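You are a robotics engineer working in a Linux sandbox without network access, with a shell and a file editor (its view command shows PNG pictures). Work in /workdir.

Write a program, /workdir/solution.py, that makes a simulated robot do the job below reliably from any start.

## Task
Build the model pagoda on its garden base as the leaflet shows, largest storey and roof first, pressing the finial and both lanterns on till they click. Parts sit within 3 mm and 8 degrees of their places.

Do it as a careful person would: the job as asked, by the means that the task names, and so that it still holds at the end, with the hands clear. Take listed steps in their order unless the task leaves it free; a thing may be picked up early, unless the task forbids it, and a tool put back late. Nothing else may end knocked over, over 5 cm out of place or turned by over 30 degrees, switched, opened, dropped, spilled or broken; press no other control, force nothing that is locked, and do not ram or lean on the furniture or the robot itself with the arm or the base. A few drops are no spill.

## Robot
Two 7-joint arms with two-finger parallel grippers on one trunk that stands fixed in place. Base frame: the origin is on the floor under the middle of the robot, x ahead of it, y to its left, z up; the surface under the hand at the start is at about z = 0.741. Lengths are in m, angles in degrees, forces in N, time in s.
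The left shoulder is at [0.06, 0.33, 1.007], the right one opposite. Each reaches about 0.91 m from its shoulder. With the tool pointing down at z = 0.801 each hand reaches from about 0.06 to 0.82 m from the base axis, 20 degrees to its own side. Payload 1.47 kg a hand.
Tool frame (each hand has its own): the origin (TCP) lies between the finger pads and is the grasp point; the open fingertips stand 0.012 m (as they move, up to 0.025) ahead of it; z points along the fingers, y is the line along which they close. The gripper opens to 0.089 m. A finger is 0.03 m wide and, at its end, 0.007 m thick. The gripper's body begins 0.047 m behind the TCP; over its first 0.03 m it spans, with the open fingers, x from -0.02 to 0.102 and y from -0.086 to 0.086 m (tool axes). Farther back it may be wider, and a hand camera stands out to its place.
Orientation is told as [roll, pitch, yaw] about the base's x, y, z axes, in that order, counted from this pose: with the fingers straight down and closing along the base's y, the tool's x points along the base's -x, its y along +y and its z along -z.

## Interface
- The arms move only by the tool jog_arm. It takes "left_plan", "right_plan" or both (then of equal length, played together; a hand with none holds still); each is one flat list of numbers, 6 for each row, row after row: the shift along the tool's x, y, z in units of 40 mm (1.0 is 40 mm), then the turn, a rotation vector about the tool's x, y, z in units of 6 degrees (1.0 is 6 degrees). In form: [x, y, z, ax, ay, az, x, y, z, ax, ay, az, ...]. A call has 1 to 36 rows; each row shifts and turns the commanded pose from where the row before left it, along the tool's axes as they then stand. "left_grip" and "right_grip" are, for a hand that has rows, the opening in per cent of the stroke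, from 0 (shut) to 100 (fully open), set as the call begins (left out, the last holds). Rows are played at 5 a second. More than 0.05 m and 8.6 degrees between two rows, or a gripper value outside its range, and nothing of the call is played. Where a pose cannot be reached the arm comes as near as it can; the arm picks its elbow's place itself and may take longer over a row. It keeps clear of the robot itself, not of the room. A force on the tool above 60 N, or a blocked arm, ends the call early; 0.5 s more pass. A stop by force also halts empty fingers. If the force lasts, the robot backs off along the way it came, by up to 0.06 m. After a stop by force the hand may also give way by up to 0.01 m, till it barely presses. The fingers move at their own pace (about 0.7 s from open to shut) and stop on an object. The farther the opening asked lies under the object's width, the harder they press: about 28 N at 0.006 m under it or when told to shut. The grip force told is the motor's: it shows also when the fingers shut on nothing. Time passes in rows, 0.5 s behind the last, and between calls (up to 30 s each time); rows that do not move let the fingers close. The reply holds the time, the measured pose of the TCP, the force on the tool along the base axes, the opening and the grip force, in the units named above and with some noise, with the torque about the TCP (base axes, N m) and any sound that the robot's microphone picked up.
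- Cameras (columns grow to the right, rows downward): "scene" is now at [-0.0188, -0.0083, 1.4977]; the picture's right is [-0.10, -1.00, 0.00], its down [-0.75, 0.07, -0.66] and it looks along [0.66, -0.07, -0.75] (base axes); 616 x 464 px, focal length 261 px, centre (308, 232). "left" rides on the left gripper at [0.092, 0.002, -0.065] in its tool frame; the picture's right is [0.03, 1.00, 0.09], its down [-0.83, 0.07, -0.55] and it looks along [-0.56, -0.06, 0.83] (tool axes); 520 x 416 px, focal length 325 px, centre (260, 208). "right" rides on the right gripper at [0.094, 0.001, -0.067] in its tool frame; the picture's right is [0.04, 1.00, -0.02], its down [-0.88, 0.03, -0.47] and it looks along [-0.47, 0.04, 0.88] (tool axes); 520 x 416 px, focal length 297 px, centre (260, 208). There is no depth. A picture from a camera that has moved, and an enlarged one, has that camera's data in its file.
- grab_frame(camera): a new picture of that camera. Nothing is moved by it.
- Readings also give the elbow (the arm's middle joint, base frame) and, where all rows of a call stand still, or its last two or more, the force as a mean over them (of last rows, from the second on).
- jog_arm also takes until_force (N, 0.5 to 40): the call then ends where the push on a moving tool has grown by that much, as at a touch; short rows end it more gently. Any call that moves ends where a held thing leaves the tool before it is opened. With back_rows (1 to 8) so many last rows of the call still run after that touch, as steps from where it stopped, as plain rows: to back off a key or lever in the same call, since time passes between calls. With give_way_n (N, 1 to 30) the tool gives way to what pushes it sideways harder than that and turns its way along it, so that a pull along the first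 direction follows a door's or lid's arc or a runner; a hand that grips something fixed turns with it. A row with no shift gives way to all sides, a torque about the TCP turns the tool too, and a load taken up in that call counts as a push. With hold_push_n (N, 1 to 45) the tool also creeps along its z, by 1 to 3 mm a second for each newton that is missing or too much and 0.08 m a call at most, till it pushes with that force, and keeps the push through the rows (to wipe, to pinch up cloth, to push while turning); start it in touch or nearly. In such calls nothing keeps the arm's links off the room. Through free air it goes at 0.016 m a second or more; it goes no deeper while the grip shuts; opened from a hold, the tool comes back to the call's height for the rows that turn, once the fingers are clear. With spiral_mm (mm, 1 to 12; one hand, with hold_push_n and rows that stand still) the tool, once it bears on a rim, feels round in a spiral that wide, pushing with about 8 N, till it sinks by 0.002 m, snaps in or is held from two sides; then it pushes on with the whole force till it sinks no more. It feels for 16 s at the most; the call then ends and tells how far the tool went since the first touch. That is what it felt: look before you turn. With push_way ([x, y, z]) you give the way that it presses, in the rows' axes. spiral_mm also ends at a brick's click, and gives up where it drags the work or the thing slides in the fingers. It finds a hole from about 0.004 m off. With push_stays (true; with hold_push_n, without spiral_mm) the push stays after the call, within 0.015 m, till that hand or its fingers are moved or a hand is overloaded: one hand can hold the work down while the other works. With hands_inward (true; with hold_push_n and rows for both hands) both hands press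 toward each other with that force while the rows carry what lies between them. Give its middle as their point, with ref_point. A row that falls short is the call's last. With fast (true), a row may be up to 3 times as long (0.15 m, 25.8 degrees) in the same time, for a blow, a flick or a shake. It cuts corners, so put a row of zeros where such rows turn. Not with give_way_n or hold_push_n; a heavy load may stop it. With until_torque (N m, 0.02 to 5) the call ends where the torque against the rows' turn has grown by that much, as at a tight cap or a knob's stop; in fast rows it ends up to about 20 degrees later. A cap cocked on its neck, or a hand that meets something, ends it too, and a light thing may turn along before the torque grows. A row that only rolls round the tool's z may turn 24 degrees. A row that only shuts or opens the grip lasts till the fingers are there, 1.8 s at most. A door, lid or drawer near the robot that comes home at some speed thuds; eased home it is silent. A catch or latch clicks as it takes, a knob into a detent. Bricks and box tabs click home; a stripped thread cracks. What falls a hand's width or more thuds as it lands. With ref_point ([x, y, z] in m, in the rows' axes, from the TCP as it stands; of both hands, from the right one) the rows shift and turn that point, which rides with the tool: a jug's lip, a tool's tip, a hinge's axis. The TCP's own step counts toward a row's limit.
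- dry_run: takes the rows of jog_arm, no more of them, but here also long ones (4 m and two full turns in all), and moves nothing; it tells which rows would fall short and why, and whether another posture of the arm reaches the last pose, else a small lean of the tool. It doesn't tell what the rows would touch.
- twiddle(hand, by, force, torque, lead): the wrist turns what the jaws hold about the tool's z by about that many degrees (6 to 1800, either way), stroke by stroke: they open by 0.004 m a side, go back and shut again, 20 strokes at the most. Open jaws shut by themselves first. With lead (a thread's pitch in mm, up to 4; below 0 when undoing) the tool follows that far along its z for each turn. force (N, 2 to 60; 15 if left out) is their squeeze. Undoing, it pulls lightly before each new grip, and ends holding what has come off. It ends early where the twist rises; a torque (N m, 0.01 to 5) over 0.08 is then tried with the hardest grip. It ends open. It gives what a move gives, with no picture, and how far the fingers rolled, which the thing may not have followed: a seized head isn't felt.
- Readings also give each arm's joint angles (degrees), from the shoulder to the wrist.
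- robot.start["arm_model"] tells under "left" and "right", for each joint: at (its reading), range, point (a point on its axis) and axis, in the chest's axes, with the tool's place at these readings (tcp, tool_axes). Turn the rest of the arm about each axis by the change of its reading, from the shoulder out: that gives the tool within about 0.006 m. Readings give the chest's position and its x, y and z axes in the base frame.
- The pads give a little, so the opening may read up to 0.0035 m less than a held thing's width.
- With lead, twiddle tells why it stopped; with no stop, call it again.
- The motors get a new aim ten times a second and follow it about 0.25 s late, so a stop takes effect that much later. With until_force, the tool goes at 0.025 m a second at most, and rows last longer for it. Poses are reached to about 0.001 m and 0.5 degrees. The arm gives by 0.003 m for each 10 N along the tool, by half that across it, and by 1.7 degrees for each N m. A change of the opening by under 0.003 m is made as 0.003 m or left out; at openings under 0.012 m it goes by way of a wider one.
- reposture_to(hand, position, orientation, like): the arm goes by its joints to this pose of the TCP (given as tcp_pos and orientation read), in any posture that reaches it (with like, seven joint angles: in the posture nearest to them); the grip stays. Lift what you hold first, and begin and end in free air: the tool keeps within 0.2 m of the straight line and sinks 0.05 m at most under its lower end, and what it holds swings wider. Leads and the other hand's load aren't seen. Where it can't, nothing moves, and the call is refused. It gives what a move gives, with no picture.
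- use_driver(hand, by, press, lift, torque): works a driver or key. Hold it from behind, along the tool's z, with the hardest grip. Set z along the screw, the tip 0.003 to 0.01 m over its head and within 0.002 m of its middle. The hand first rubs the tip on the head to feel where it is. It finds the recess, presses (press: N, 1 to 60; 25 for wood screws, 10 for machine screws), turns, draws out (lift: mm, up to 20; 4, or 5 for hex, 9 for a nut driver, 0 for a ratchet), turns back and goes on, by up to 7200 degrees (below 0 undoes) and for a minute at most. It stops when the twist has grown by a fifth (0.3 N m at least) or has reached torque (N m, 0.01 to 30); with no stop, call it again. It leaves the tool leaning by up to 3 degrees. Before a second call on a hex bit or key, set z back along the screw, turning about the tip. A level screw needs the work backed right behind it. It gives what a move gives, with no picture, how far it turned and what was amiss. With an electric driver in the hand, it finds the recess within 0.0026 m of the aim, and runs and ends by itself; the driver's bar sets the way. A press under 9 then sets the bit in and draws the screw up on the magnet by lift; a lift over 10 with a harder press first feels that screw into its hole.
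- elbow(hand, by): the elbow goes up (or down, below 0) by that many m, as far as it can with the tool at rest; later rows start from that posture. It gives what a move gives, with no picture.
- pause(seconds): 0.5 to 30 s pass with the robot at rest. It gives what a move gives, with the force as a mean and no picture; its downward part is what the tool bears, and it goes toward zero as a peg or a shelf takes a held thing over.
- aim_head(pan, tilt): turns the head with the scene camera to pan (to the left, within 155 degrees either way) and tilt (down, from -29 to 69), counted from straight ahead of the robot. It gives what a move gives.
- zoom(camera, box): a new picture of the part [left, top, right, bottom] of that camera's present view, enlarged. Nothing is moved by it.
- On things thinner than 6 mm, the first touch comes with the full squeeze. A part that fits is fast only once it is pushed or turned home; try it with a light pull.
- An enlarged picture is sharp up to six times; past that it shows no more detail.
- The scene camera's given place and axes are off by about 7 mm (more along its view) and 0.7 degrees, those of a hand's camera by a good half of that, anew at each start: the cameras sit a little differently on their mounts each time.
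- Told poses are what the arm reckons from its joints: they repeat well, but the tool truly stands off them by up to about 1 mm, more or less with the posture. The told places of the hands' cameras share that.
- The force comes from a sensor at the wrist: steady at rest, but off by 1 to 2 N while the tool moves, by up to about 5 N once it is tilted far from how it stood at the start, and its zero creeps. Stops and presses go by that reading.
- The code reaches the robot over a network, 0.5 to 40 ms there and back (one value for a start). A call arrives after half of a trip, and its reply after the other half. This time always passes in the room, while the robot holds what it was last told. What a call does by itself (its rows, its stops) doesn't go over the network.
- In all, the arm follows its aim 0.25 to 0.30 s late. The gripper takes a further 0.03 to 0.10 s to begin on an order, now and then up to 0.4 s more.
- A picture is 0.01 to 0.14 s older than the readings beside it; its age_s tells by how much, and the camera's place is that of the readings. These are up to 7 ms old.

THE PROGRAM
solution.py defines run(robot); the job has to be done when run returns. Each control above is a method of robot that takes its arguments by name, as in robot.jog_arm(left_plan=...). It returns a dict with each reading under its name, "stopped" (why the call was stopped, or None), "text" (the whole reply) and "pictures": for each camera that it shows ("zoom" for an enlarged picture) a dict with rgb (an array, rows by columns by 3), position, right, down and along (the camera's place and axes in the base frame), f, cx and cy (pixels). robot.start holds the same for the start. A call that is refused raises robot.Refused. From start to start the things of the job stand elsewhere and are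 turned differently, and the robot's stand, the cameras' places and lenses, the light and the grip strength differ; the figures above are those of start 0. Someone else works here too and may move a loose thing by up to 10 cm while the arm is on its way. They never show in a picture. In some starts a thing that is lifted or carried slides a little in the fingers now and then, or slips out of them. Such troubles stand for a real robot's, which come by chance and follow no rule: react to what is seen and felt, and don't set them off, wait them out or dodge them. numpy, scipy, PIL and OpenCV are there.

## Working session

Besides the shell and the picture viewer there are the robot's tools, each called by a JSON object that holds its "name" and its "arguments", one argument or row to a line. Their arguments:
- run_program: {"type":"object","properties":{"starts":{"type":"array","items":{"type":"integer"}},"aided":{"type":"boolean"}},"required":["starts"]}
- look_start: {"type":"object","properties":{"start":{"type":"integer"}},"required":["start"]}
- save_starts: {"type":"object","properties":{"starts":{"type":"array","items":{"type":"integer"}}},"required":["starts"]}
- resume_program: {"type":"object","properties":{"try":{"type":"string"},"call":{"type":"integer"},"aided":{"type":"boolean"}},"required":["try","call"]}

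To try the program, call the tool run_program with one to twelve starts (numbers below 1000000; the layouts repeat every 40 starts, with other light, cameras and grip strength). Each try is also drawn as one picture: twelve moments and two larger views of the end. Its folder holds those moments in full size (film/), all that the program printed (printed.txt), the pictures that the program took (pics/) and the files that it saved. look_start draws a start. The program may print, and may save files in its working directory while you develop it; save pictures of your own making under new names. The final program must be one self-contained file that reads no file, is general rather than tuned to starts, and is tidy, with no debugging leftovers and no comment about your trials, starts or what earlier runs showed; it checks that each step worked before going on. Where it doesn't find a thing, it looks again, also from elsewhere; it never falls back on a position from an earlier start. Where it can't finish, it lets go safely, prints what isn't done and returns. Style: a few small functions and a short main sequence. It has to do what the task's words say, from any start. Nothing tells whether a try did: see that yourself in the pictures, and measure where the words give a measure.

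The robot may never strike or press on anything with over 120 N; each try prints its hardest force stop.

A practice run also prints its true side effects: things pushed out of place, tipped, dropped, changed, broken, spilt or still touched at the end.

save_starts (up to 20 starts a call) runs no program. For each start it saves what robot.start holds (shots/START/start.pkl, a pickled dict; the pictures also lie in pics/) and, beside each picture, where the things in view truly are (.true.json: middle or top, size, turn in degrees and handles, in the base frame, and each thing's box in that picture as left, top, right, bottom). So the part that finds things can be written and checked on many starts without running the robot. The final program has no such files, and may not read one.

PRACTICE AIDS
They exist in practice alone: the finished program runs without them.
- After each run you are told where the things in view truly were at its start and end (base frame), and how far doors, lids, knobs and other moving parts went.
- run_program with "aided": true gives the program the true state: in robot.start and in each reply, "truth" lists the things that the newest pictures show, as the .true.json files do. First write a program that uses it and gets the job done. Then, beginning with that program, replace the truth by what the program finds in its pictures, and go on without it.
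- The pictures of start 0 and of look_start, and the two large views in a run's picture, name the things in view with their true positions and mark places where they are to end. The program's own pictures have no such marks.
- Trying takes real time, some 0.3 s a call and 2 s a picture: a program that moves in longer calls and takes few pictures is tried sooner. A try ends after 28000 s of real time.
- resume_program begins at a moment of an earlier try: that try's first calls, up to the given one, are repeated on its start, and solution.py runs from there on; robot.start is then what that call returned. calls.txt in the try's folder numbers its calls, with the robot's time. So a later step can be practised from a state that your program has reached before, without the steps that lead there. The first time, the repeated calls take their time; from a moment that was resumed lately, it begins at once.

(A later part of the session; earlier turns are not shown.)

View /workdir/pics/mis057.png

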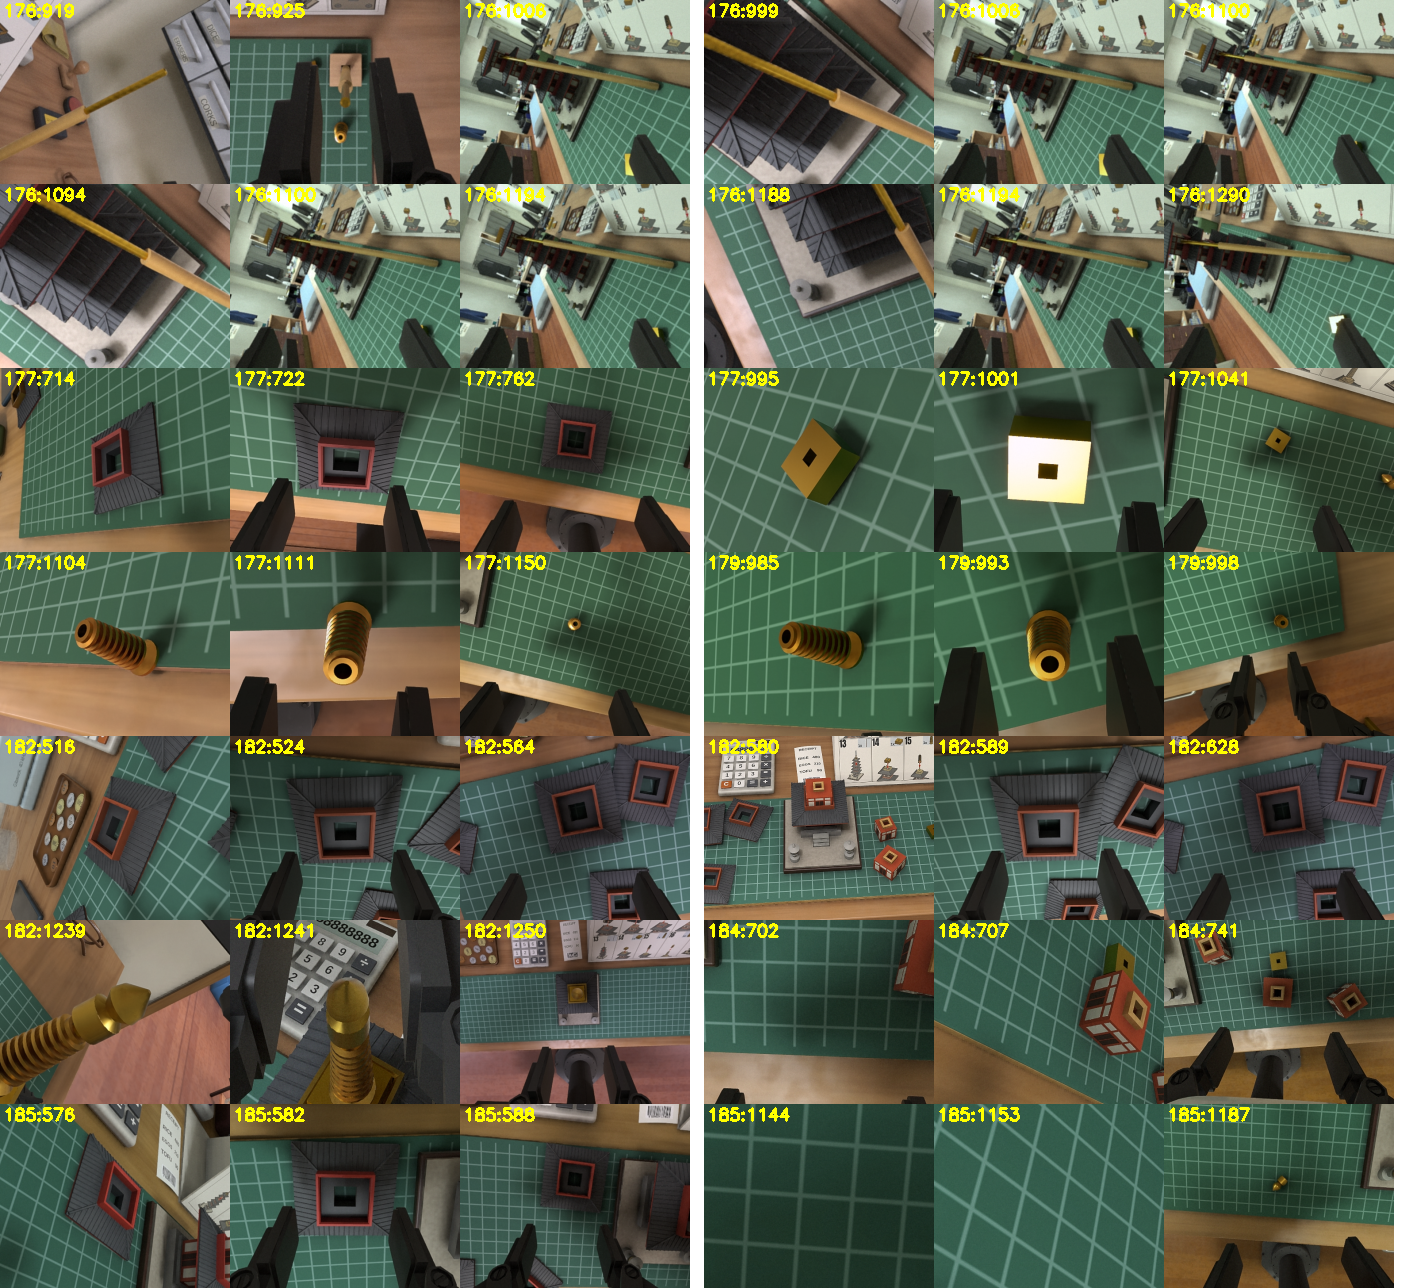

